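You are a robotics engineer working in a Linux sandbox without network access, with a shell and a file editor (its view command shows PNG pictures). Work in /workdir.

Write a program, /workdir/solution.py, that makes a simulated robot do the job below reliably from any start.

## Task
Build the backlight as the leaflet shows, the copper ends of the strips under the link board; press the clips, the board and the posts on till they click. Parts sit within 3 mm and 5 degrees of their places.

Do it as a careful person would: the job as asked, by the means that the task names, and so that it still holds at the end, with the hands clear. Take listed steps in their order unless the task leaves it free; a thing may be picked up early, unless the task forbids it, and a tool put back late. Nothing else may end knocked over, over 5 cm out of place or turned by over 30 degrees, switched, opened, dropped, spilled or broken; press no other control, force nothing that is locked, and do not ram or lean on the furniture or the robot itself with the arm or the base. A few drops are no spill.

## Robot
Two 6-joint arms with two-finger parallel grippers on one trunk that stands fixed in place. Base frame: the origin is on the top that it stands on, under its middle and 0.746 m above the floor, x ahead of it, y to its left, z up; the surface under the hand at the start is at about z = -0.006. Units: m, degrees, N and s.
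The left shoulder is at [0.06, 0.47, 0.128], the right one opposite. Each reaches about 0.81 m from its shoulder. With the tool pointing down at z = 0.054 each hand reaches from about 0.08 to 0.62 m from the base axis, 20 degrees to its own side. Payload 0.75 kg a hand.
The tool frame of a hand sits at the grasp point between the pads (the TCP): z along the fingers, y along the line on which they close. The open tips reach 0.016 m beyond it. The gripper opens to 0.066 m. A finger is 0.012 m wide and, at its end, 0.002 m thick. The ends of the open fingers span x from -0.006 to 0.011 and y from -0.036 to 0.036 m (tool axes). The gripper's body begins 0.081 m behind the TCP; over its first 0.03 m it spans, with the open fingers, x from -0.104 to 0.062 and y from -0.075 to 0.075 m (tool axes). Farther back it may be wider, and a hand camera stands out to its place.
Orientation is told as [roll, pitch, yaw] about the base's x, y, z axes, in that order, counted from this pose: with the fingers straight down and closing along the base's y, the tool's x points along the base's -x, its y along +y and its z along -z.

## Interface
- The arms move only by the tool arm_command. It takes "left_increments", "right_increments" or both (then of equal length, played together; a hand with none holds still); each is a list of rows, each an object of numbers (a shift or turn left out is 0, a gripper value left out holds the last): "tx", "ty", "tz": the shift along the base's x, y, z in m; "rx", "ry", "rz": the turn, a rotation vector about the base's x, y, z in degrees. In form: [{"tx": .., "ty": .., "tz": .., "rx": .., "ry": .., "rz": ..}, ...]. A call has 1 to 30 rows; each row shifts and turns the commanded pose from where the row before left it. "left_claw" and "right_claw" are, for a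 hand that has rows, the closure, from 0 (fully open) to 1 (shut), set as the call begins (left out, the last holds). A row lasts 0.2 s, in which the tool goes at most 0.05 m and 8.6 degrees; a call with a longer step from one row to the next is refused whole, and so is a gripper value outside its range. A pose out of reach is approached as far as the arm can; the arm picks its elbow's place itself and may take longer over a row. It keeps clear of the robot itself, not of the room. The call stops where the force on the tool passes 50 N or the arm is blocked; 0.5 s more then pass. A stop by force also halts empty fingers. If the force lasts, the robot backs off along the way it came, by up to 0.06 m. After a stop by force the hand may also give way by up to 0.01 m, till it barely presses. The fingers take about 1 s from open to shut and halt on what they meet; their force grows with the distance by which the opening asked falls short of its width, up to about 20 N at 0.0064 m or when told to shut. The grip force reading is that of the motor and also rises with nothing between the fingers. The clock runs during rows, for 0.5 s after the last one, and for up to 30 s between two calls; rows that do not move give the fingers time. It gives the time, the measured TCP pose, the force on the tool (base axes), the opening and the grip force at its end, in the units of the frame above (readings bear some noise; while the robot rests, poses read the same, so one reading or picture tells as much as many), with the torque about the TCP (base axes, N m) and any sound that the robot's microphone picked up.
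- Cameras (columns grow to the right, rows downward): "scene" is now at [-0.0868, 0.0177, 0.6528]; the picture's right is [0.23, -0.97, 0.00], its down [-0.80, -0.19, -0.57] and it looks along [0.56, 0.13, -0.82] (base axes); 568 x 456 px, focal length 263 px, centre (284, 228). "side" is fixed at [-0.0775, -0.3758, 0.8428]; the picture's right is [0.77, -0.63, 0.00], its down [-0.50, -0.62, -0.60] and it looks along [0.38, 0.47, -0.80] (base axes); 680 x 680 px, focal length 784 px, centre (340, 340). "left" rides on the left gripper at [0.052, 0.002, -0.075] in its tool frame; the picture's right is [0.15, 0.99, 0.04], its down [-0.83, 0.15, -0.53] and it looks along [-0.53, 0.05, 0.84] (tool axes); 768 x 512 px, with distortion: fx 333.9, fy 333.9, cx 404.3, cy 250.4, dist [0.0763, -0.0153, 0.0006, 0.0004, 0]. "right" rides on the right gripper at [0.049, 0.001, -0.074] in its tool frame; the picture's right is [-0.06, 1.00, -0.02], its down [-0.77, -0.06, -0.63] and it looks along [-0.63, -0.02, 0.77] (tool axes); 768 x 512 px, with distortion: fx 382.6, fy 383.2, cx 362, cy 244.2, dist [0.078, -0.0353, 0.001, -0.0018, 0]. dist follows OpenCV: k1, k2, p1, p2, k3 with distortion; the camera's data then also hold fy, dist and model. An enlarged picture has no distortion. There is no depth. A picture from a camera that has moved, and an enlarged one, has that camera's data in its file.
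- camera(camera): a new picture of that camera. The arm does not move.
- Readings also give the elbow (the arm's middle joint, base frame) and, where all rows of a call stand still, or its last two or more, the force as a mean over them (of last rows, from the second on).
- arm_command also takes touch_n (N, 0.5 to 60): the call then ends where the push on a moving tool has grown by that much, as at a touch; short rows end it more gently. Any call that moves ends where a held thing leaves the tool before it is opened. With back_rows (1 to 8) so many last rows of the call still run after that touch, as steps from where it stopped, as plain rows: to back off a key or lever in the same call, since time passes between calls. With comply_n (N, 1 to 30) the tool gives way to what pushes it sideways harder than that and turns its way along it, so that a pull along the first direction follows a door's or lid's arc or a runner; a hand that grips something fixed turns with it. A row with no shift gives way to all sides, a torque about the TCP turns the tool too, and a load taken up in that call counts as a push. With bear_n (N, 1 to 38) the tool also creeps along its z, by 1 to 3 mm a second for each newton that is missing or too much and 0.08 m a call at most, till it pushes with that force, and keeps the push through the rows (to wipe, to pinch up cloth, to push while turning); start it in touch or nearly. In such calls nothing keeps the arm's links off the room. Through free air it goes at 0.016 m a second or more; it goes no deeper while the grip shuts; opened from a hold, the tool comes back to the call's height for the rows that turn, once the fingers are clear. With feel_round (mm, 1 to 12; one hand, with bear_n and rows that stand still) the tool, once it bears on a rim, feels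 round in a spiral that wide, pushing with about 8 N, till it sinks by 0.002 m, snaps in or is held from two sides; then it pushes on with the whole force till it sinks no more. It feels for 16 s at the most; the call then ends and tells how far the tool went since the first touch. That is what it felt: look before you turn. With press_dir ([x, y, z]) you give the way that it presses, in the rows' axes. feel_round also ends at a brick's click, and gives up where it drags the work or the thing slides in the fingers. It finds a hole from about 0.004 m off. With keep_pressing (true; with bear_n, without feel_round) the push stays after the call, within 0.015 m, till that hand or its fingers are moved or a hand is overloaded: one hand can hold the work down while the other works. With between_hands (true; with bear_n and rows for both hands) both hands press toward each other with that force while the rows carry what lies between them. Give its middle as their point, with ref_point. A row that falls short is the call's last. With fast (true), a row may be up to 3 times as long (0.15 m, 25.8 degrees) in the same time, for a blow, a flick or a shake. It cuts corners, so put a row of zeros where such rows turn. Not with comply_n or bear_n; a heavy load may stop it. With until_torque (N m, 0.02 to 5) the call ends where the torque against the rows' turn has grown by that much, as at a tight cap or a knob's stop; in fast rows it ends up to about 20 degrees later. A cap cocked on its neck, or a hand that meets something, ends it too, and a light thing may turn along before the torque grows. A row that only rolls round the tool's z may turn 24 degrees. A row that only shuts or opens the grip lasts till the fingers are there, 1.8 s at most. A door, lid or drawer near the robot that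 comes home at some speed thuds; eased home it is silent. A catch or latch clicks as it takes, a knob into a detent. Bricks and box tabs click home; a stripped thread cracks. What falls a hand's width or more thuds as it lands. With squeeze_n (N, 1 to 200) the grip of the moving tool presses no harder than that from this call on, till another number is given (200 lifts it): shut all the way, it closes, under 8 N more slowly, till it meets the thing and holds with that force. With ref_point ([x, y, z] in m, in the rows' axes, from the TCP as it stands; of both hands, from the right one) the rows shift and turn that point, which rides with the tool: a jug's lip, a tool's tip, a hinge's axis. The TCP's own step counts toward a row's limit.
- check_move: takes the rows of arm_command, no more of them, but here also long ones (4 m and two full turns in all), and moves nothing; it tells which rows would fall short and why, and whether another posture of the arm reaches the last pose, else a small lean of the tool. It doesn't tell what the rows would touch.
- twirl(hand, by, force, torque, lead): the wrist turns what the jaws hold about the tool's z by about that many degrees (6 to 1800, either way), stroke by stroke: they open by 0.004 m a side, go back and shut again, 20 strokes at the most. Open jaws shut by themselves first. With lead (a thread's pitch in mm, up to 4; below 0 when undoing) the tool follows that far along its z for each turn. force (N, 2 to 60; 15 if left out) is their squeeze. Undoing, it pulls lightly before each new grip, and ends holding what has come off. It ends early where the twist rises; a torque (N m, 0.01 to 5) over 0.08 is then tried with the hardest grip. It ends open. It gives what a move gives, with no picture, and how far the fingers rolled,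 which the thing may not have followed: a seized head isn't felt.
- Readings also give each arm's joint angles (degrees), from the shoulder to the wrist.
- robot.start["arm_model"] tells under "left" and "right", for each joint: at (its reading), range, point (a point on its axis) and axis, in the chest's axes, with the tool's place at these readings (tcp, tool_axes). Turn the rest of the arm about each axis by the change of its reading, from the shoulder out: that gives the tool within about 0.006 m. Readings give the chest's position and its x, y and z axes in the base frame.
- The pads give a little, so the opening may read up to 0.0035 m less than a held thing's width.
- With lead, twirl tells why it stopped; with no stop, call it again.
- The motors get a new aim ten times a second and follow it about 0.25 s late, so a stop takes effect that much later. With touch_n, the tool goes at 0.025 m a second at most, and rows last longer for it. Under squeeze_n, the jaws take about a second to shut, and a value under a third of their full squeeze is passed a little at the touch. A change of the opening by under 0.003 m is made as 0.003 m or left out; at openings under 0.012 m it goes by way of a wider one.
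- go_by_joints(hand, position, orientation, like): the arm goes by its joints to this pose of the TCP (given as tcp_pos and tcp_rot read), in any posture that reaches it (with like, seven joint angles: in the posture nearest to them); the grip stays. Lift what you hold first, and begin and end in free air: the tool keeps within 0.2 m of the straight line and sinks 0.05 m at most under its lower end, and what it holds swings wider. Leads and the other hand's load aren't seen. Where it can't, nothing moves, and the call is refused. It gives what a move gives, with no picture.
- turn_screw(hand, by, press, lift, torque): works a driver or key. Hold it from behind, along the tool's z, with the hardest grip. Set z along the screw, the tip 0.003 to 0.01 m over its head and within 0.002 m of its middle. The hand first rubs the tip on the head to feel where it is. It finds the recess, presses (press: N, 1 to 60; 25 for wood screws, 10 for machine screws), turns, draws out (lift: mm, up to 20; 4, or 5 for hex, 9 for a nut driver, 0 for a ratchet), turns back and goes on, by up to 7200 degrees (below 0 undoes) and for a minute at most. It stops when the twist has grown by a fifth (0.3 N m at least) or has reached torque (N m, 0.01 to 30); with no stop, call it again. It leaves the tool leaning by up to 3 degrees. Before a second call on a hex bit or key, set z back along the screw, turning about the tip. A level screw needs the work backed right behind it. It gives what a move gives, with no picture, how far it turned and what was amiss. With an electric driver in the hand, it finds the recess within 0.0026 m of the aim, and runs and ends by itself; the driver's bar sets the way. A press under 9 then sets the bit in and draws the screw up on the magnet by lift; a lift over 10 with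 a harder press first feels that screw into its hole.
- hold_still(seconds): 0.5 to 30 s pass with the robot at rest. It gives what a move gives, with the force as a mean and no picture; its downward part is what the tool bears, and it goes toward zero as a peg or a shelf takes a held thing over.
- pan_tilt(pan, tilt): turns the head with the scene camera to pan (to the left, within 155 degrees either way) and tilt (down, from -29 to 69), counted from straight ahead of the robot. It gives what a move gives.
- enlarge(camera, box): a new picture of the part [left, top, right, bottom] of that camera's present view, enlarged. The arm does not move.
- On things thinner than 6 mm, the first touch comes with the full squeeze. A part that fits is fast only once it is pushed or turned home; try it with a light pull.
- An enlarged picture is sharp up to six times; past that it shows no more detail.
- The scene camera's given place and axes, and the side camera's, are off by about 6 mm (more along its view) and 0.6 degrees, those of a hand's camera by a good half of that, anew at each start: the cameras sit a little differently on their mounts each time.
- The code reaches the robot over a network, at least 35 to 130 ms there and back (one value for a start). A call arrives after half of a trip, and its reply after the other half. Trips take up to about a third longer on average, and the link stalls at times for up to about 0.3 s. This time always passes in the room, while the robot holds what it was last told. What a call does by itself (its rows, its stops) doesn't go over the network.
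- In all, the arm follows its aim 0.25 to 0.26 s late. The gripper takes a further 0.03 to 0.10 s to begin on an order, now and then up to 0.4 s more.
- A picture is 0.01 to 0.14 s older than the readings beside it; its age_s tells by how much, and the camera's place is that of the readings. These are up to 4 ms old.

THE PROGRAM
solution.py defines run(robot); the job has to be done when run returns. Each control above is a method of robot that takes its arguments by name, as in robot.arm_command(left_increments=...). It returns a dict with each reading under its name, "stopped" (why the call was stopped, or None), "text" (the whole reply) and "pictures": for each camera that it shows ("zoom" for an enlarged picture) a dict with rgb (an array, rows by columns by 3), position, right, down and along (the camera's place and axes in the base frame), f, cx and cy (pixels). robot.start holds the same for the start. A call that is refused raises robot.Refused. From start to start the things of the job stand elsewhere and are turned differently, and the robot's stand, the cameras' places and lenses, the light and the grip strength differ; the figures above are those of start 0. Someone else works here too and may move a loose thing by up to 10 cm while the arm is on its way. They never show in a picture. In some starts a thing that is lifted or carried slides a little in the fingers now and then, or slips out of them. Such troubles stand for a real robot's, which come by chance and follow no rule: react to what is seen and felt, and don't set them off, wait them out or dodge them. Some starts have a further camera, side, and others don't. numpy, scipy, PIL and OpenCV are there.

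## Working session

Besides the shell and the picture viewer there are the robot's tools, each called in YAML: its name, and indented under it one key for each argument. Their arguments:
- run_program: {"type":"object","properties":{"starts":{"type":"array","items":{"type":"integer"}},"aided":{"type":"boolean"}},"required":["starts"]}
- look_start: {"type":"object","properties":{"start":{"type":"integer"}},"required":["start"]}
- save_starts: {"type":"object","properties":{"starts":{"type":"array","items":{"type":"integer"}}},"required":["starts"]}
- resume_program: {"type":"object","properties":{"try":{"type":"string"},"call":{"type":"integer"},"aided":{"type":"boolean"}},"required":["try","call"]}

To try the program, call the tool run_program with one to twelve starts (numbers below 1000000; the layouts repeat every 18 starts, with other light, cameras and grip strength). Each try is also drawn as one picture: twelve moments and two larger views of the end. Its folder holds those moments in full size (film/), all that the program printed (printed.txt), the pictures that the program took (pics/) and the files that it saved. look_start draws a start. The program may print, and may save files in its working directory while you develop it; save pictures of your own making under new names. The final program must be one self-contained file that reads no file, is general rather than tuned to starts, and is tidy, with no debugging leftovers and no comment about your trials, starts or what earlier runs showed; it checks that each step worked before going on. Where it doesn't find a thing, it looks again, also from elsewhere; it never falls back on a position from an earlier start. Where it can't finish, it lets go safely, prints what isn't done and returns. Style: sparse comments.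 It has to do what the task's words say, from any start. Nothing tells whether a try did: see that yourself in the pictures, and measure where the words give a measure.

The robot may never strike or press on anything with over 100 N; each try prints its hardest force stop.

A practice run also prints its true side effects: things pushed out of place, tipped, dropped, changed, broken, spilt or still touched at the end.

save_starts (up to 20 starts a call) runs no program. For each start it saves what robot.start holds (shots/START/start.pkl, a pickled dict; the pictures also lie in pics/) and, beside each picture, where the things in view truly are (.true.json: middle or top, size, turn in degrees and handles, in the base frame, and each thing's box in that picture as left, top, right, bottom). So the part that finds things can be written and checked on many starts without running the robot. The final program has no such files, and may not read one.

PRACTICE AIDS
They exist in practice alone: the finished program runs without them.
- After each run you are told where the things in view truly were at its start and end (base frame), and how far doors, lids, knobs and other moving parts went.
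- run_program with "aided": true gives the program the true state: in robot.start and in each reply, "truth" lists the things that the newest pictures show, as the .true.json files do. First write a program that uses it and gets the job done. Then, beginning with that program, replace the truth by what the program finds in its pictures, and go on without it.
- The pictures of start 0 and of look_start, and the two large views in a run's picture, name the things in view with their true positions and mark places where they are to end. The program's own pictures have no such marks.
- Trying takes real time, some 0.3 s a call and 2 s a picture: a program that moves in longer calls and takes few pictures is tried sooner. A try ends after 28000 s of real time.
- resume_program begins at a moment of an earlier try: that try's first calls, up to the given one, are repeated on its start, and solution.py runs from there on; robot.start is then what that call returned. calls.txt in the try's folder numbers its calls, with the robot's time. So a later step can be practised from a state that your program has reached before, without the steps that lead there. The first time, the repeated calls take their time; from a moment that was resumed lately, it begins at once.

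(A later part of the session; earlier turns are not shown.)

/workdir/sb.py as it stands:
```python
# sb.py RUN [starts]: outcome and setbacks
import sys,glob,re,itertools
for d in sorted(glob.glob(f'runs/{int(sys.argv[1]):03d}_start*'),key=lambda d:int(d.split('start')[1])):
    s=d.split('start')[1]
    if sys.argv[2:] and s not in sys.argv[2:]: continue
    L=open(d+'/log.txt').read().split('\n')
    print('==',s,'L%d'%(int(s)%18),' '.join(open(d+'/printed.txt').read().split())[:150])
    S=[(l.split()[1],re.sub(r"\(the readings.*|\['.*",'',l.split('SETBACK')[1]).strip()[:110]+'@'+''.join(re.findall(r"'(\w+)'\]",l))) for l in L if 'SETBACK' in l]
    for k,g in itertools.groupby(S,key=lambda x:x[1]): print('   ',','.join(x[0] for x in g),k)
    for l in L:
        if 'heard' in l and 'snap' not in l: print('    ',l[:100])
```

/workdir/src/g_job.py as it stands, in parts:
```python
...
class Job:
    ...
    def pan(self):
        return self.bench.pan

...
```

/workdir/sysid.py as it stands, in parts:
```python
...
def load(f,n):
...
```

run_program:
  starts: [64,65,66,67,68,69,70,71,72,73,74,75]

```text
start 64: the program ran to its end; ended at 1519 s after 904 calls; force stops 0; side effects: none; picture: runs/018_start64/film.png
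truly, at the start (base frame, m): backlight pan middle [0.35, 0.153, 0.012], turned -85.0 degrees; backlight strip middle [0.341, 0.505, 0.018], turned 170.0 degrees; backlight strip middle [0.343, 0.44, 0.018], turned 177.0 degrees; backlight strip middle [0.344, 0.388, 0.018], turned 178.0 degrees; black strip clip middle [0.307, -0.065, 0.011], turned -139.0 degrees; black strip clip middle [0.383, -0.088, 0.011], turned -87.0 degrees; black strip clip middle [0.3, -0.183, 0.011], turned 74.0 degrees; black strip clip middle [0.284, -0.206, 0.011], turned -78.0 degrees; black strip clip middle [0.364, -0.119, 0.011], turned 120.0 degrees; black strip clip middle [0.356, -0.15, 0.011], turned 146.0 degrees; white diffuser post middle [0.419, -0.049, 0.017], turned 63.0 degrees; white diffuser post middle [0.39, -0.133, 0.01], turned 112.0 degrees; white diffuser post middle [0.327, -0.092, 0.01], turned 151.0 degrees; white diffuser post middle [0.359, -0.238, 0.01], turned 113.0 degrees; white diffuser post middle [0.431, -0.085, 0.01], turned 148.0 degrees; green link board middle [0.411, -0.216, 0.014], turned 92.0 degrees
truly, at the end (base frame, m): backlight pan middle [0.264, 0.169, 0.012], turned -86.0 degrees; backlight strip middle [0.264, 0.168, 0.017], turned -86.0 degrees; backlight strip middle [0.201, 0.163, 0.017], turned -86.0 degrees; backlight strip middle [0.329, 0.172, 0.017], turned -86.0 degrees; black strip clip middle [0.269, 0.091, 0.021], turned 46.0 degrees; black strip clip middle [0.196, 0.223, 0.021], turned -40.0 degrees; black strip clip middle [0.205, 0.087, 0.021], turned -53.0 degrees; black strip clip middle [0.261, 0.227, 0.021], turned -10.0 degrees; black strip clip middle [0.334, 0.095, 0.021], turned 82.0 degrees; black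 strip clip middle [0.325, 0.232, 0.021], turned -165.0 degrees; white diffuser post middle [0.231, 0.186, 0.02], turned -67.0 degrees; white diffuser post middle [0.236, 0.109, 0.02], turned -142.0 degrees; white diffuser post middle [0.293, 0.229, 0.02], turned 41.0 degrees; white diffuser post middle [0.298, 0.152, 0.02], turned -167.0 degrees; white diffuser post middle [0.303, 0.074, 0.02], turned -98.0 degrees; green link board middle [0.256, 0.295, 0.025], turned 94.0 degrees

start 65: the program ran to its end; ended at 1260 s after 754 calls; force stops 0; side effects: none; picture: runs/018_start65/film.png
truly, at the start (base frame, m): backlight pan middle [0.287, 0.001, 0.005], turned -89.0 degrees; backlight strip middle [0.324, 0.353, 0.011], turned 178.0 degrees; backlight strip middle [0.344, 0.288, 0.011], turned 175.0 degrees; backlight strip middle [0.333, 0.25, 0.011], turned 175.0 degrees; black strip clip middle [0.165, -0.318, 0.004], turned 2.0 degrees; black strip clip middle [0.201, -0.207, 0.004], turned -67.0 degrees; black strip clip middle [0.189, -0.195, 0.004], turned -172.0 degrees; black strip clip middle [0.289, -0.21, 0.004], turned 165.0 degrees; black strip clip middle [0.2, -0.236, 0.004], turned -43.0 degrees; black strip clip middle [0.222, -0.267, 0.004], turned -107.0 degrees; white diffuser post middle [0.265, -0.228, 0.004], turned 67.0 degrees; white diffuser post middle [0.3, -0.286, 0.011], turned -2.0 degrees; white diffuser post middle [0.231, -0.202, 0.004], turned -93.0 degrees; white diffuser post middle [0.398, -0.263, 0.004], turned 75.0 degrees; white diffuser post middle [0.228, -0.409, 0.0], turned 160.0 degrees; green link board middle [0.287, -0.339, 0.008], turned -92.0 degrees
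truly, at the end (base frame, m): backlight pan middle [0.286, 0.001, 0.005], turned -90.0 degrees; backlight strip middle [0.35, 0.0, 0.011], turned -90.0 degrees; backlight strip middle [0.287, 0.0, 0.011], turned -90.0 degrees; backlight strip middle [0.223, -0.001, 0.011], turned -90.0 degrees; black strip clip middle [0.287, -0.076, 0.015], turned -58.0 degrees; black strip clip middle [0.286, 0.059, 0.015], turned -156.0 degrees; black strip clip middle [0.35, 0.06, 0.015], turned 163.0 degrees; black strip clip middle [0.222, 0.059, 0.015], turned 2.0 degrees; black strip clip middle [0.223, -0.076, 0.015], turned 123.0 degrees; black strip clip middle [0.35, -0.075, 0.015], turned -167.0 degrees; white diffuser post middle [0.255, -0.057, 0.013], turned -98.0 degrees; white diffuser post middle [0.318, -0.018, 0.013], turned -95.0 degrees; white diffuser post middle [0.254, 0.021, 0.013], turned 112.0 degrees; white diffuser post middle [0.318, 0.06, 0.013], turned -175.0 degrees; white diffuser post middle [0.319, -0.095, 0.013], turned -38.0 degrees; green link board middle [0.286, 0.127, 0.019], turned -90.0 degrees

start 66: the program ran to its end; ended at 1430 s after 795 calls; force stops 0; side effects: none; picture: runs/018_start66/film.png
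truly, at the start (base frame, m): backlight pan middle [0.355, 0.043, 0.005], turned -86.0 degrees; backlight strip middle [0.333, 0.37, 0.009], turned -179.0 degrees; backlight strip middle [0.343, 0.313, 0.009], turned 179.0 degrees; backlight strip middle [0.312, 0.272, 0.009], turned -176.0 degrees; black strip clip middle [0.36, -0.201, 0.003], turned 58.0 degrees; black strip clip middle [0.312, -0.203, 0.003], turned 48.0 degrees; black strip clip middle [0.43, -0.334, 0.003], turned -109.0 degrees; black strip clip middle [0.338, -0.295, 0.003], turned -29.0 degrees; black strip clip middle [0.411, -0.307, 0.003], turned 154.0 degrees; black strip clip middle [0.36, -0.381, 0.003], turned 123.0 degrees; white diffuser post middle [0.344, -0.342, 0.003], turned 147.0 degrees; white diffuser post middle [0.425, -0.395, 0.003], turned -57.0 degrees; white diffuser post middle [0.429, -0.272, 0.01], turned -50.0 degrees; white diffuser post middle [0.393, -0.225, 0.003], turned -151.0 degrees; white diffuser post middle [0.516, -0.166, -0.001], turned -34.0 degrees; green link board middle [0.48, -0.297, 0.007], turned -171.0 degrees
truly, at the end (base frame, m): backlight pan middle [0.356, 0.044, 0.005], turned -86.0 degrees; backlight strip middle [0.42, 0.046, 0.01], turned -86.0 degrees; backlight strip middle [0.356, 0.042, 0.01], turned -86.0 degrees; backlight strip middle [0.293, 0.037, 0.01], turned -87.0 degrees; black strip clip middle [0.416, 0.106, 0.014], turned 106.0 degrees; black strip clip middle [0.288, 0.098, 0.014], turned -155.0 degrees; black strip clip middle [0.425, -0.03, 0.014], turned 151.0 degrees; black strip clip middle [0.297, -0.038, 0.014], turned 170.0 degrees; black strip clip middle [0.352, 0.102, 0.014], turned -145.0 degrees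; black strip clip middle [0.361, -0.034, 0.014], turned 37.0 degrees; white diffuser post middle [0.394, -0.051, 0.013], turned -40.0 degrees; white diffuser post middle [0.323, 0.061, 0.013], turned -166.0 degrees; white diffuser post middle [0.328, -0.017, 0.013], turned -141.0 degrees; white diffuser post middle [0.384, 0.104, 0.013], turned 13.0 degrees; white diffuser post middle [0.389, 0.026, 0.013], turned 43.0 degrees; green link board middle [0.348, 0.169, 0.018], turned -86.0 degrees

start 67: the program ran to its end; ended at 1326 s after 757 calls; force stops 0; side effects: none; picture: runs/018_start67/film.png
truly, at the start (base frame, m): backlight pan middle [0.295, 0.108, 0.002], turned -93.0 degrees; backlight strip middle [0.319, 0.427, 0.008], turned -7.0 degrees; backlight strip middle [0.32, 0.39, 0.008], turned -8.0 degrees; backlight strip middle [0.323, 0.352, 0.008], turned 174.0 degrees; black strip clip middle [0.242, -0.084, 0.001], turned 39.0 degrees; black strip clip middle [0.238, -0.19, 0.001], turned 140.0 degrees; black strip clip middle [0.307, -0.241, 0.001], turned 100.0 degrees; black strip clip middle [0.371, -0.281, 0.001], turned -145.0 degrees; black strip clip middle [0.223, -0.247, 0.001], turned 123.0 degrees; black strip clip middle [0.287, -0.218, 0.001], turned -78.0 degrees; white diffuser post middle [0.321, -0.213, 0.001], turned 16.0 degrees; white diffuser post middle [0.259, -0.242, 0.001], turned -72.0 degrees; white diffuser post middle [0.313, -0.115, 0.001], turned 33.0 degrees; white diffuser post middle [0.281, -0.137, 0.001], turned 122.0 degrees; white diffuser post middle [0.224, -0.12, 0.001], turned -39.0 degrees; green link board middle [0.366, -0.188, 0.005], turned -172.0 degrees
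truly, at the end (base frame, m): backlight pan middle [0.293, 0.109, 0.002], turned -93.0 degrees; backlight strip middle [0.231, 0.11, 0.007], turned -92.0 degrees; backlight strip middle [0.354, 0.104, 0.007], turned -93.0 degrees; backlight strip middle [0.293, 0.107, 0.007], turned -92.0 degrees; black strip clip middle [0.351, 0.032, 0.011], turned 126.0 degrees; black strip clip middle [0.357, 0.162, 0.011], turned -179.0 degrees; black strip clip middle [0.228, 0.037, 0.011], turned -39.0 degrees; black strip clip middle [0.296, 0.165, 0.011], turned -59.0 degrees; black strip clip middle [0.29, 0.034, 0.011], turned -16.0 degrees; black strip clip middle [0.234, 0.167, 0.011], turned 84.0 degrees; white diffuser post middle [0.32, 0.014, 0.01], turned 157.0 degrees; white diffuser post middle [0.326, 0.163, 0.01], turned -28.0 degrees; white diffuser post middle [0.323, 0.089, 0.01], turned -55.0 degrees; white diffuser post middle [0.26, 0.054, 0.01], turned 161.0 degrees; white diffuser post middle [0.263, 0.129, 0.01], turned 67.0 degrees; green link board middle [0.299, 0.23, 0.015], turned 88.0 degrees

start 68: the program ran to its end; ended at 1537 s after 960 calls; force stops 0; side effects: none; picture: runs/018_start68/film.png
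truly, at the start (base frame, m): backlight pan middle [0.295, 0.094, 0.006], turned -6.0 degrees; backlight strip middle [0.361, 0.408, 0.01], turned 178.0 degrees; backlight strip middle [0.348, 0.375, 0.01], turned 177.0 degrees; backlight strip middle [0.354, 0.321, 0.01], turned 171.0 degrees; black strip clip middle [0.265, -0.128, 0.004], turned -73.0 degrees; black strip clip middle [0.236, -0.183, 0.004], turned 96.0 degrees; black strip clip middle [0.235, -0.232, 0.004], turned -60.0 degrees; black strip clip middle [0.311, -0.225, 0.004], turned -154.0 degrees; black strip clip middle [0.209, -0.268, 0.004], turned 169.0 degrees; black strip clip middle [0.291, -0.247, 0.004], turned -13.0 degrees; white diffuser post middle [0.312, -0.146, 0.003], turned -178.0 degrees; white diffuser post middle [0.273, -0.185, 0.003], turned -107.0 degrees; white diffuser post middle [0.252, -0.102, -0.001], turned -102.0 degrees; white diffuser post middle [0.359, -0.332, -0.001], turned -102.0 degrees; white diffuser post middle [0.311, -0.323, -0.001], turned -70.0 degrees; green link board middle [0.322, -0.275, 0.008], turned 100.0 degrees
truly, at the end (base frame, m): backlight pan middle [0.295, 0.094, 0.006], turned -6.0 degrees; backlight strip middle [0.305, 0.165, 0.012], turned -6.0 degrees; backlight strip middle [0.297, 0.094, 0.012], turned -6.0 degrees; backlight strip middle [0.289, 0.023, 0.012], turned -6.0 degrees; black strip clip middle [0.23, 0.101, 0.016], turned 8.0 degrees; black strip clip middle [0.373, 0.013, 0.016], turned 1.0 degrees; black strip clip middle [0.381, 0.084, 0.016], turned -66.0 degrees; black strip clip middle [0.389, 0.155, 0.016], turned -112.0 degrees; black strip clip middle [0.222, 0.03, 0.016], turned 29.0 degrees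; black strip clip middle [0.238, 0.172, 0.016], turned 98.0 degrees; white diffuser post middle [0.406, 0.117, 0.015], turned -12.0 degrees; white diffuser post middle [0.234, 0.137, 0.015], turned 105.0 degrees; white diffuser post middle [0.269, 0.061, 0.015], turned 168.0 degrees; white diffuser post middle [0.32, 0.127, 0.015], turned -155.0 degrees; white diffuser post middle [0.355, 0.051, 0.015], turned -153.0 degrees; green link board middle [0.155, 0.11, 0.021], turned 174.0 degrees

start 69: the program ran to its end; ended at 1376 s after 825 calls; force stops 0; side effects: none; picture: runs/018_start69/film.png
truly, at the start (base frame, m): backlight pan middle [0.322, 0.121, 0.004], turned -90.0 degrees; backlight strip middle [0.334, 0.462, 0.008], turned -168.0 degrees; backlight strip middle [0.331, 0.409, 0.008], turned -176.0 degrees; backlight strip middle [0.361, 0.362, 0.008], turned 180.0 degrees; black strip clip middle [0.283, -0.125, 0.002], turned 19.0 degrees; black strip clip middle [0.243, -0.108, 0.002], turned 173.0 degrees; black strip clip middle [0.334, -0.164, 0.002], turned -118.0 degrees; black strip clip middle [0.238, -0.148, 0.002], turned 157.0 degrees; black strip clip middle [0.311, -0.107, 0.002], turned 35.0 degrees; black strip clip middle [0.218, -0.073, -0.002], turned 81.0 degrees; white diffuser post middle [0.367, -0.128, 0.009], turned -164.0 degrees; white diffuser post middle [0.289, -0.154, 0.002], turned -99.0 degrees; white diffuser post middle [0.349, -0.192, 0.009], turned -65.0 degrees; white diffuser post middle [0.206, -0.199, -0.003], turned -155.0 degrees; white diffuser post middle [0.335, -0.29, -0.002], turned -70.0 degrees; green link board middle [0.353, -0.232, 0.006], turned 81.0 degrees
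truly, at the end (base frame, m): backlight pan middle [0.322, 0.122, 0.004], turned -90.0 degrees; backlight strip middle [0.321, 0.12, 0.009], turned -90.0 degrees; backlight strip middle [0.388, 0.12, 0.009], turned -90.0 degrees; backlight strip middle [0.255, 0.12, 0.009], turned -90.0 degrees; black strip clip middle [0.255, 0.183, 0.013], turned -174.0 degrees; black strip clip middle [0.321, 0.041, 0.013], turned 83.0 degrees; black strip clip middle [0.254, 0.041, 0.013], turned 62.0 degrees; black strip clip middle [0.322, 0.183, 0.013], turned -111.0 degrees; black strip clip middle [0.389, 0.182, 0.013], turned 81.0 degrees; black strip clip middle [0.388, 0.041, 0.013], turned 65.0 degrees; white diffuser post middle [0.355, 0.02, 0.012], turned 105.0 degrees; white diffuser post middle [0.288, 0.061, 0.012], turned 155.0 degrees; white diffuser post middle [0.355, 0.101, 0.012], turned -95.0 degrees; white diffuser post middle [0.355, 0.182, 0.012], turned -31.0 degrees; white diffuser post middle [0.288, 0.142, 0.012], turned 144.0 degrees; green link board middle [0.322, 0.253, 0.018], turned 90.0 degrees

start 70: the program ran to its end; ended at 1508 s after 882 calls; force stops 0; side effects: none; picture: runs/018_start70/film.png
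truly, at the start (base frame, m): backlight pan middle [0.315, 0.056, 0.01], turned -92.0 degrees; backlight strip middle [0.34, 0.386, 0.014], turned -179.0 degrees; backlight strip middle [0.325, 0.349, 0.014], turned 180.0 degrees; backlight strip middle [0.35, 0.281, 0.014], turned -174.0 degrees; black strip clip middle [0.206, -0.15, 0.004], turned 18.0 degrees; black strip clip middle [0.206, -0.268, 0.008], turned 55.0 degrees; black strip clip middle [0.2, -0.32, 0.008], turned -96.0 degrees; black strip clip middle [0.254, -0.292, 0.008], turned 18.0 degrees; black strip clip middle [0.25, -0.188, 0.008], turned 77.0 degrees; black strip clip middle [0.267, -0.243, 0.008], turned -132.0 degrees; white diffuser post middle [0.317, -0.195, 0.007], turned -143.0 degrees; white diffuser post middle [0.325, -0.154, 0.003], turned 72.0 degrees; white diffuser post middle [0.314, -0.262, 0.007], turned 22.0 degrees; white diffuser post middle [0.358, -0.191, 0.007], turned 72.0 degrees; white diffuser post middle [0.46, -0.169, 0.003], turned -22.0 degrees; green link board middle [0.304, -0.339, 0.012], turned 89.0 degrees
truly, at the end (base frame, m): backlight pan middle [0.315, 0.056, 0.01], turned -92.0 degrees; backlight strip middle [0.384, 0.051, 0.015], turned -92.0 degrees; backlight strip middle [0.315, 0.054, 0.015], turned -92.0 degrees; backlight strip middle [0.246, 0.057, 0.015], turned -92.0 degrees; black strip clip middle [0.318, 0.119, 0.02], turned 33.0 degrees; black strip clip middle [0.387, 0.116, 0.02], turned 98.0 degrees; black strip clip middle [0.249, 0.122, 0.02], turned 64.0 degrees; black strip clip middle [0.312, -0.028, 0.02], turned -89.0 degrees; black strip clip middle [0.381, -0.031, 0.02], turned -81.0 degrees; black strip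 clip middle [0.243, -0.025, 0.02], turned 78.0 degrees; white diffuser post middle [0.345, -0.05, 0.018], turned 154.0 degrees; white diffuser post middle [0.281, 0.078, 0.018], turned -39.0 degrees; white diffuser post middle [0.278, -0.005, 0.018], turned 79.0 degrees; white diffuser post middle [0.349, 0.034, 0.018], turned -113.0 degrees; white diffuser post middle [0.352, 0.117, 0.018], turned -148.0 degrees; green link board middle [0.321, 0.192, 0.024], turned 87.0 degrees

start 71: the program ran to its end; ended at 1365 s after 863 calls; force stops 0; side effects: none; picture: runs/018_start71/film.png
truly, at the start (base frame, m): backlight pan middle [0.281, 0.029, 0.004], turned -93.0 degrees; backlight strip middle [0.305, 0.361, 0.009], turned 176.0 degrees; backlight strip middle [0.313, 0.322, 0.009], turned 177.0 degrees; backlight strip middle [0.323, 0.269, 0.009], turned 178.0 degrees; black strip clip middle [0.278, -0.157, -0.001], turned -145.0 degrees; black strip clip middle [0.187, -0.149, -0.001], turned -9.0 degrees; black strip clip middle [0.202, -0.204, 0.003], turned 106.0 degrees; black strip clip middle [0.24, -0.158, -0.001], turned -54.0 degrees; black strip clip middle [0.229, -0.216, 0.003], turned 124.0 degrees; black strip clip middle [0.171, -0.307, 0.003], turned 26.0 degrees; white diffuser post middle [0.317, -0.221, 0.009], turned 78.0 degrees; white diffuser post middle [0.159, -0.344, 0.003], turned -13.0 degrees; white diffuser post middle [0.286, -0.291, 0.009], turned 110.0 degrees; white diffuser post middle [0.392, -0.278, 0.002], turned 74.0 degrees; white diffuser post middle [0.327, -0.385, -0.002], turned 51.0 degrees; green link board middle [0.263, -0.351, 0.007], turned 87.0 degrees
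truly, at the end (base frame, m): backlight pan middle [0.281, 0.029, 0.004], turned -93.0 degrees; backlight strip middle [0.343, 0.023, 0.009], turned -93.0 degrees; backlight strip middle [0.218, 0.031, 0.009], turned -93.0 degrees; backlight strip middle [0.28, 0.027, 0.009], turned -93.0 degrees; black strip clip middle [0.222, 0.089, 0.013], turned -75.0 degrees; black strip clip middle [0.284, 0.085, 0.013], turned 2.0 degrees; black strip clip middle [0.338, -0.05, 0.013], turned 42.0 degrees; black strip clip middle [0.346, 0.081, 0.013], turned -87.0 degrees; black strip clip middle [0.215, -0.042, 0.013], turned -14.0 degrees; black strip clip middle [0.276, -0.046, 0.013], turned -69.0 degrees; white diffuser post middle [0.247, -0.025, 0.011], turned -75.0 degrees; white diffuser post middle [0.251, 0.049, 0.011], turned -175.0 degrees; white diffuser post middle [0.306, -0.066, 0.011], turned 32.0 degrees; white diffuser post middle [0.315, 0.083, 0.011], turned 149.0 degrees; white diffuser post middle [0.31, 0.008, 0.011], turned 82.0 degrees; green link board middle [0.288, 0.15, 0.017], turned 86.0 degrees

start 72: the program ran to its end; ended at 1150 s after 658 calls; force stops 0; side effects: none; picture: runs/018_start72/film.png
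truly, at the start (base frame, m): backlight pan middle [0.283, 0.109, 0.008], turned -154.0 degrees; backlight strip middle [0.348, 0.429, 0.012], turned -176.0 degrees; backlight strip middle [0.346, 0.385, 0.012], turned -173.0 degrees; backlight strip middle [0.367, 0.33, 0.012], turned -163.0 degrees; black strip clip middle [0.254, -0.13, 0.006], turned 130.0 degrees; black strip clip middle [0.273, -0.177, 0.006], turned 80.0 degrees; black strip clip middle [0.218, -0.197, 0.006], turned -140.0 degrees; black strip clip middle [0.33, -0.144, 0.006], turned -161.0 degrees; black strip clip middle [0.301, -0.179, 0.006], turned 114.0 degrees; black strip clip middle [0.319, -0.219, 0.006], turned -1.0 degrees; white diffuser post middle [0.363, -0.164, 0.013], turned 87.0 degrees; white diffuser post middle [0.352, -0.193, 0.013], turned -118.0 degrees; white diffuser post middle [0.344, -0.231, 0.013], turned 166.0 degrees; white diffuser post middle [0.431, -0.231, 0.005], turned -23.0 degrees; white diffuser post middle [0.396, -0.193, 0.005], turned 13.0 degrees; green link board middle [0.304, -0.271, 0.01], turned 73.0 degrees
truly, at the end (base frame, m): backlight pan middle [0.283, 0.109, 0.008], turned -154.0 degrees; backlight strip middle [0.25, 0.172, 0.013], turned -154.0 degrees; backlight strip middle [0.281, 0.109, 0.013], turned -154.0 degrees; backlight strip middle [0.312, 0.045, 0.013], turned -154.0 degrees; black strip clip middle [0.237, 0.009, 0.018], turned -24.0 degrees; black strip clip middle [0.34, 0.137, 0.018], turned 129.0 degrees; black strip clip middle [0.309, 0.2, 0.018], turned -53.0 degrees; black strip clip middle [0.175, 0.135, 0.018], turned 15.0 degrees; black strip clip middle [0.206, 0.072, 0.018], turned 34.0 degrees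; black strip clip middle [0.371, 0.074, 0.018], turned -80.0 degrees; white diffuser post middle [0.202, 0.031, 0.017], turned -78.0 degrees; white diffuser post middle [0.279, 0.068, 0.017], turned 147.0 degrees; white diffuser post middle [0.355, 0.106, 0.017], turned 130.0 degrees; white diffuser post middle [0.21, 0.113, 0.017], turned -60.0 degrees; white diffuser post middle [0.286, 0.15, 0.017], turned -144.0 degrees; green link board middle [0.407, 0.17, 0.023], turned -154.0 degrees

start 73: the program ran to its end; ended at 1714 s after 955 calls; force stops 0; side effects: none; picture: runs/018_start73/film.png
truly, at the start (base frame, m): backlight pan middle [0.292, 0.069, 0.006], turned -96.0 degrees; backlight strip middle [0.334, 0.392, 0.011], turned 175.0 degrees; backlight strip middle [0.333, 0.341, 0.011], turned 179.0 degrees; backlight strip middle [0.363, 0.297, 0.011], turned -178.0 degrees; black strip clip middle [0.178, -0.193, 0.004], turned 51.0 degrees; black strip clip middle [0.201, -0.329, 0.004], turned -77.0 degrees; black strip clip middle [0.257, -0.275, 0.004], turned -58.0 degrees; black strip clip middle [0.181, -0.308, 0.004], turned 140.0 degrees; black strip clip middle [0.273, -0.25, 0.004], turned 166.0 degrees; black strip clip middle [0.158, -0.324, 0.004], turned -113.0 degrees; white diffuser post middle [0.198, -0.244, 0.004], turned -77.0 degrees; white diffuser post middle [0.222, -0.184, 0.004], turned -90.0 degrees; white diffuser post middle [0.251, -0.312, 0.004], turned 175.0 degrees; white diffuser post middle [0.281, -0.365, 0.0], turned -64.0 degrees; white diffuser post middle [0.406, -0.33, 0.0], turned -78.0 degrees; green link board middle [0.246, -0.146, 0.001], turned -94.0 degrees
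truly, at the end (base frame, m): backlight pan middle [0.292, 0.069, 0.006], turned -96.0 degrees; backlight strip middle [0.359, 0.061, 0.011], turned -95.0 degrees; backlight strip middle [0.291, 0.068, 0.011], turned -96.0 degrees; backlight strip middle [0.225, 0.073, 0.011], turned -95.0 degrees; black strip clip middle [0.284, -0.012, 0.016], turned -27.0 degrees; black strip clip middle [0.298, 0.131, 0.016], turned -54.0 degrees; black strip clip middle [0.365, 0.124, 0.016], turned -18.0 degrees; black strip clip middle [0.351, -0.019, 0.016], turned -32.0 degrees; black strip clip middle [0.217, -0.006, 0.016], turned 7.0 degrees; black strip clip middle [0.231, 0.137, 0.016], turned -25.0 degrees; white diffuser post middle [0.332, 0.127, 0.014], turned -178.0 degrees; white diffuser post middle [0.252, 0.011, 0.014], turned 76.0 degrees; white diffuser post middle [0.316, -0.036, 0.014], turned 74.0 degrees; white diffuser post middle [0.324, 0.046, 0.014], turned -133.0 degrees; white diffuser post middle [0.26, 0.093, 0.014], turned -57.0 degrees; green link board middle [0.305, 0.202, 0.02], turned -96.0 degrees

start 74: the program ran to its end; ended at 1527 s after 838 calls; force stops 0; side effects: none; picture: runs/018_start74/film.png
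truly, at the start (base frame, m): backlight pan middle [0.312, 0.112, 0.01], turned 2.0 degrees; backlight strip middle [0.31, 0.503, 0.016], turned 179.0 degrees; backlight strip middle [0.352, 0.433, 0.016], turned 175.0 degrees; backlight strip middle [0.351, 0.387, 0.016], turned 0.0 degrees; black strip clip middle [0.228, -0.198, 0.009], turned 89.0 degrees; black strip clip middle [0.251, -0.158, 0.009], turned 65.0 degrees; black strip clip middle [0.24, -0.051, 0.005], turned 48.0 degrees; black strip clip middle [0.35, -0.101, 0.009], turned 139.0 degrees; black strip clip middle [0.328, -0.138, 0.009], turned -176.0 degrees; black strip clip middle [0.268, -0.112, 0.009], turned 162.0 degrees; white diffuser post middle [0.304, -0.196, 0.008], turned 174.0 degrees; white diffuser post middle [0.386, -0.131, 0.015], turned -7.0 degrees; white diffuser post middle [0.385, -0.195, 0.015], turned 112.0 degrees; white diffuser post middle [0.428, -0.203, 0.008], turned -70.0 degrees; white diffuser post middle [0.455, -0.094, 0.008], turned -62.0 degrees; green link board middle [0.341, -0.243, 0.01], turned -96.0 degrees
truly, at the end (base frame, m): backlight pan middle [0.309, 0.115, 0.01], turned 2.0 degrees; backlight strip middle [0.313, 0.054, 0.015], turned 2.0 degrees; backlight strip middle [0.309, 0.177, 0.015], turned 2.0 degrees; backlight strip middle [0.311, 0.115, 0.015], turned 2.0 degrees; black strip clip middle [0.386, 0.056, 0.019], turned 108.0 degrees; black strip clip middle [0.251, 0.175, 0.019], turned -115.0 degrees; black strip clip middle [0.253, 0.114, 0.019], turned 154.0 degrees; black strip clip middle [0.384, 0.118, 0.019], turned 35.0 degrees; black strip clip middle [0.255, 0.052, 0.019], turned 55.0 degrees; black strip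 clip middle [0.382, 0.179, 0.019], turned -137.0 degrees; white diffuser post middle [0.291, 0.084, 0.018], turned -13.0 degrees; white diffuser post middle [0.366, 0.086, 0.018], turned -95.0 degrees; white diffuser post middle [0.402, 0.149, 0.018], turned 54.0 degrees; white diffuser post middle [0.252, 0.144, 0.018], turned -168.0 degrees; white diffuser post middle [0.327, 0.147, 0.018], turned -128.0 degrees; green link board middle [0.188, 0.112, 0.023], turned -178.0 degrees

start 75: the program ran to its end; ended at 1417 s after 866 calls; force stops 0; side effects: none; picture: runs/018_start75/film.png
truly, at the start (base frame, m): backlight pan middle [0.329, 0.098, 0.01], turned -95.0 degrees; backlight strip middle [0.376, 0.408, 0.016], turned -180.0 degrees; backlight strip middle [0.382, 0.366, 0.016], turned 175.0 degrees; backlight strip middle [0.382, 0.331, 0.016], turned 176.0 degrees; black strip clip middle [0.197, -0.186, 0.009], turned -12.0 degrees; black strip clip middle [0.207, -0.108, 0.005], turned 136.0 degrees; black strip clip middle [0.238, -0.192, 0.009], turned -50.0 degrees; black strip clip middle [0.259, -0.104, 0.005], turned 117.0 degrees; black strip clip middle [0.312, -0.123, 0.005], turned 12.0 degrees; black strip clip middle [0.255, -0.277, 0.009], turned -66.0 degrees; white diffuser post middle [0.332, -0.2, 0.015], turned 39.0 degrees; white diffuser post middle [0.226, -0.234, 0.009], turned 169.0 degrees; white diffuser post middle [0.179, -0.271, 0.009], turned 116.0 degrees; white diffuser post middle [0.374, -0.324, 0.009], turned -77.0 degrees; white diffuser post middle [0.485, -0.226, 0.004], turned -116.0 degrees; green link board middle [0.273, -0.322, 0.013], turned 79.0 degrees
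truly, at the end (base frame, m): backlight pan middle [0.328, 0.098, 0.01], turned -95.0 degrees; backlight strip middle [0.328, 0.096, 0.015], turned -95.0 degrees; backlight strip middle [0.264, 0.102, 0.015], turned -95.0 degrees; backlight strip middle [0.392, 0.091, 0.015], turned -95.0 degrees; black strip clip middle [0.386, 0.015, 0.02], turned -112.0 degrees; black strip clip middle [0.397, 0.151, 0.02], turned 101.0 degrees; black strip clip middle [0.322, 0.021, 0.02], turned -147.0 degrees; black strip clip middle [0.269, 0.162, 0.02], turned 158.0 degrees; black strip clip middle [0.333, 0.156, 0.02], turned 95.0 degrees; black strip clip middle [0.258, 0.026, 0.02], turned 141.0 degrees; white diffuser post middle [0.352, -0.001, 0.018], turned -66.0 degrees; white diffuser post middle [0.359, 0.076, 0.018], turned 169.0 degrees; white diffuser post middle [0.291, 0.043, 0.018], turned -147.0 degrees; white diffuser post middle [0.298, 0.12, 0.018], turned -51.0 degrees; white diffuser post middle [0.365, 0.154, 0.018], turned -40.0 degrees; green link board middle [0.339, 0.224, 0.024], turned 85.0 degrees
```

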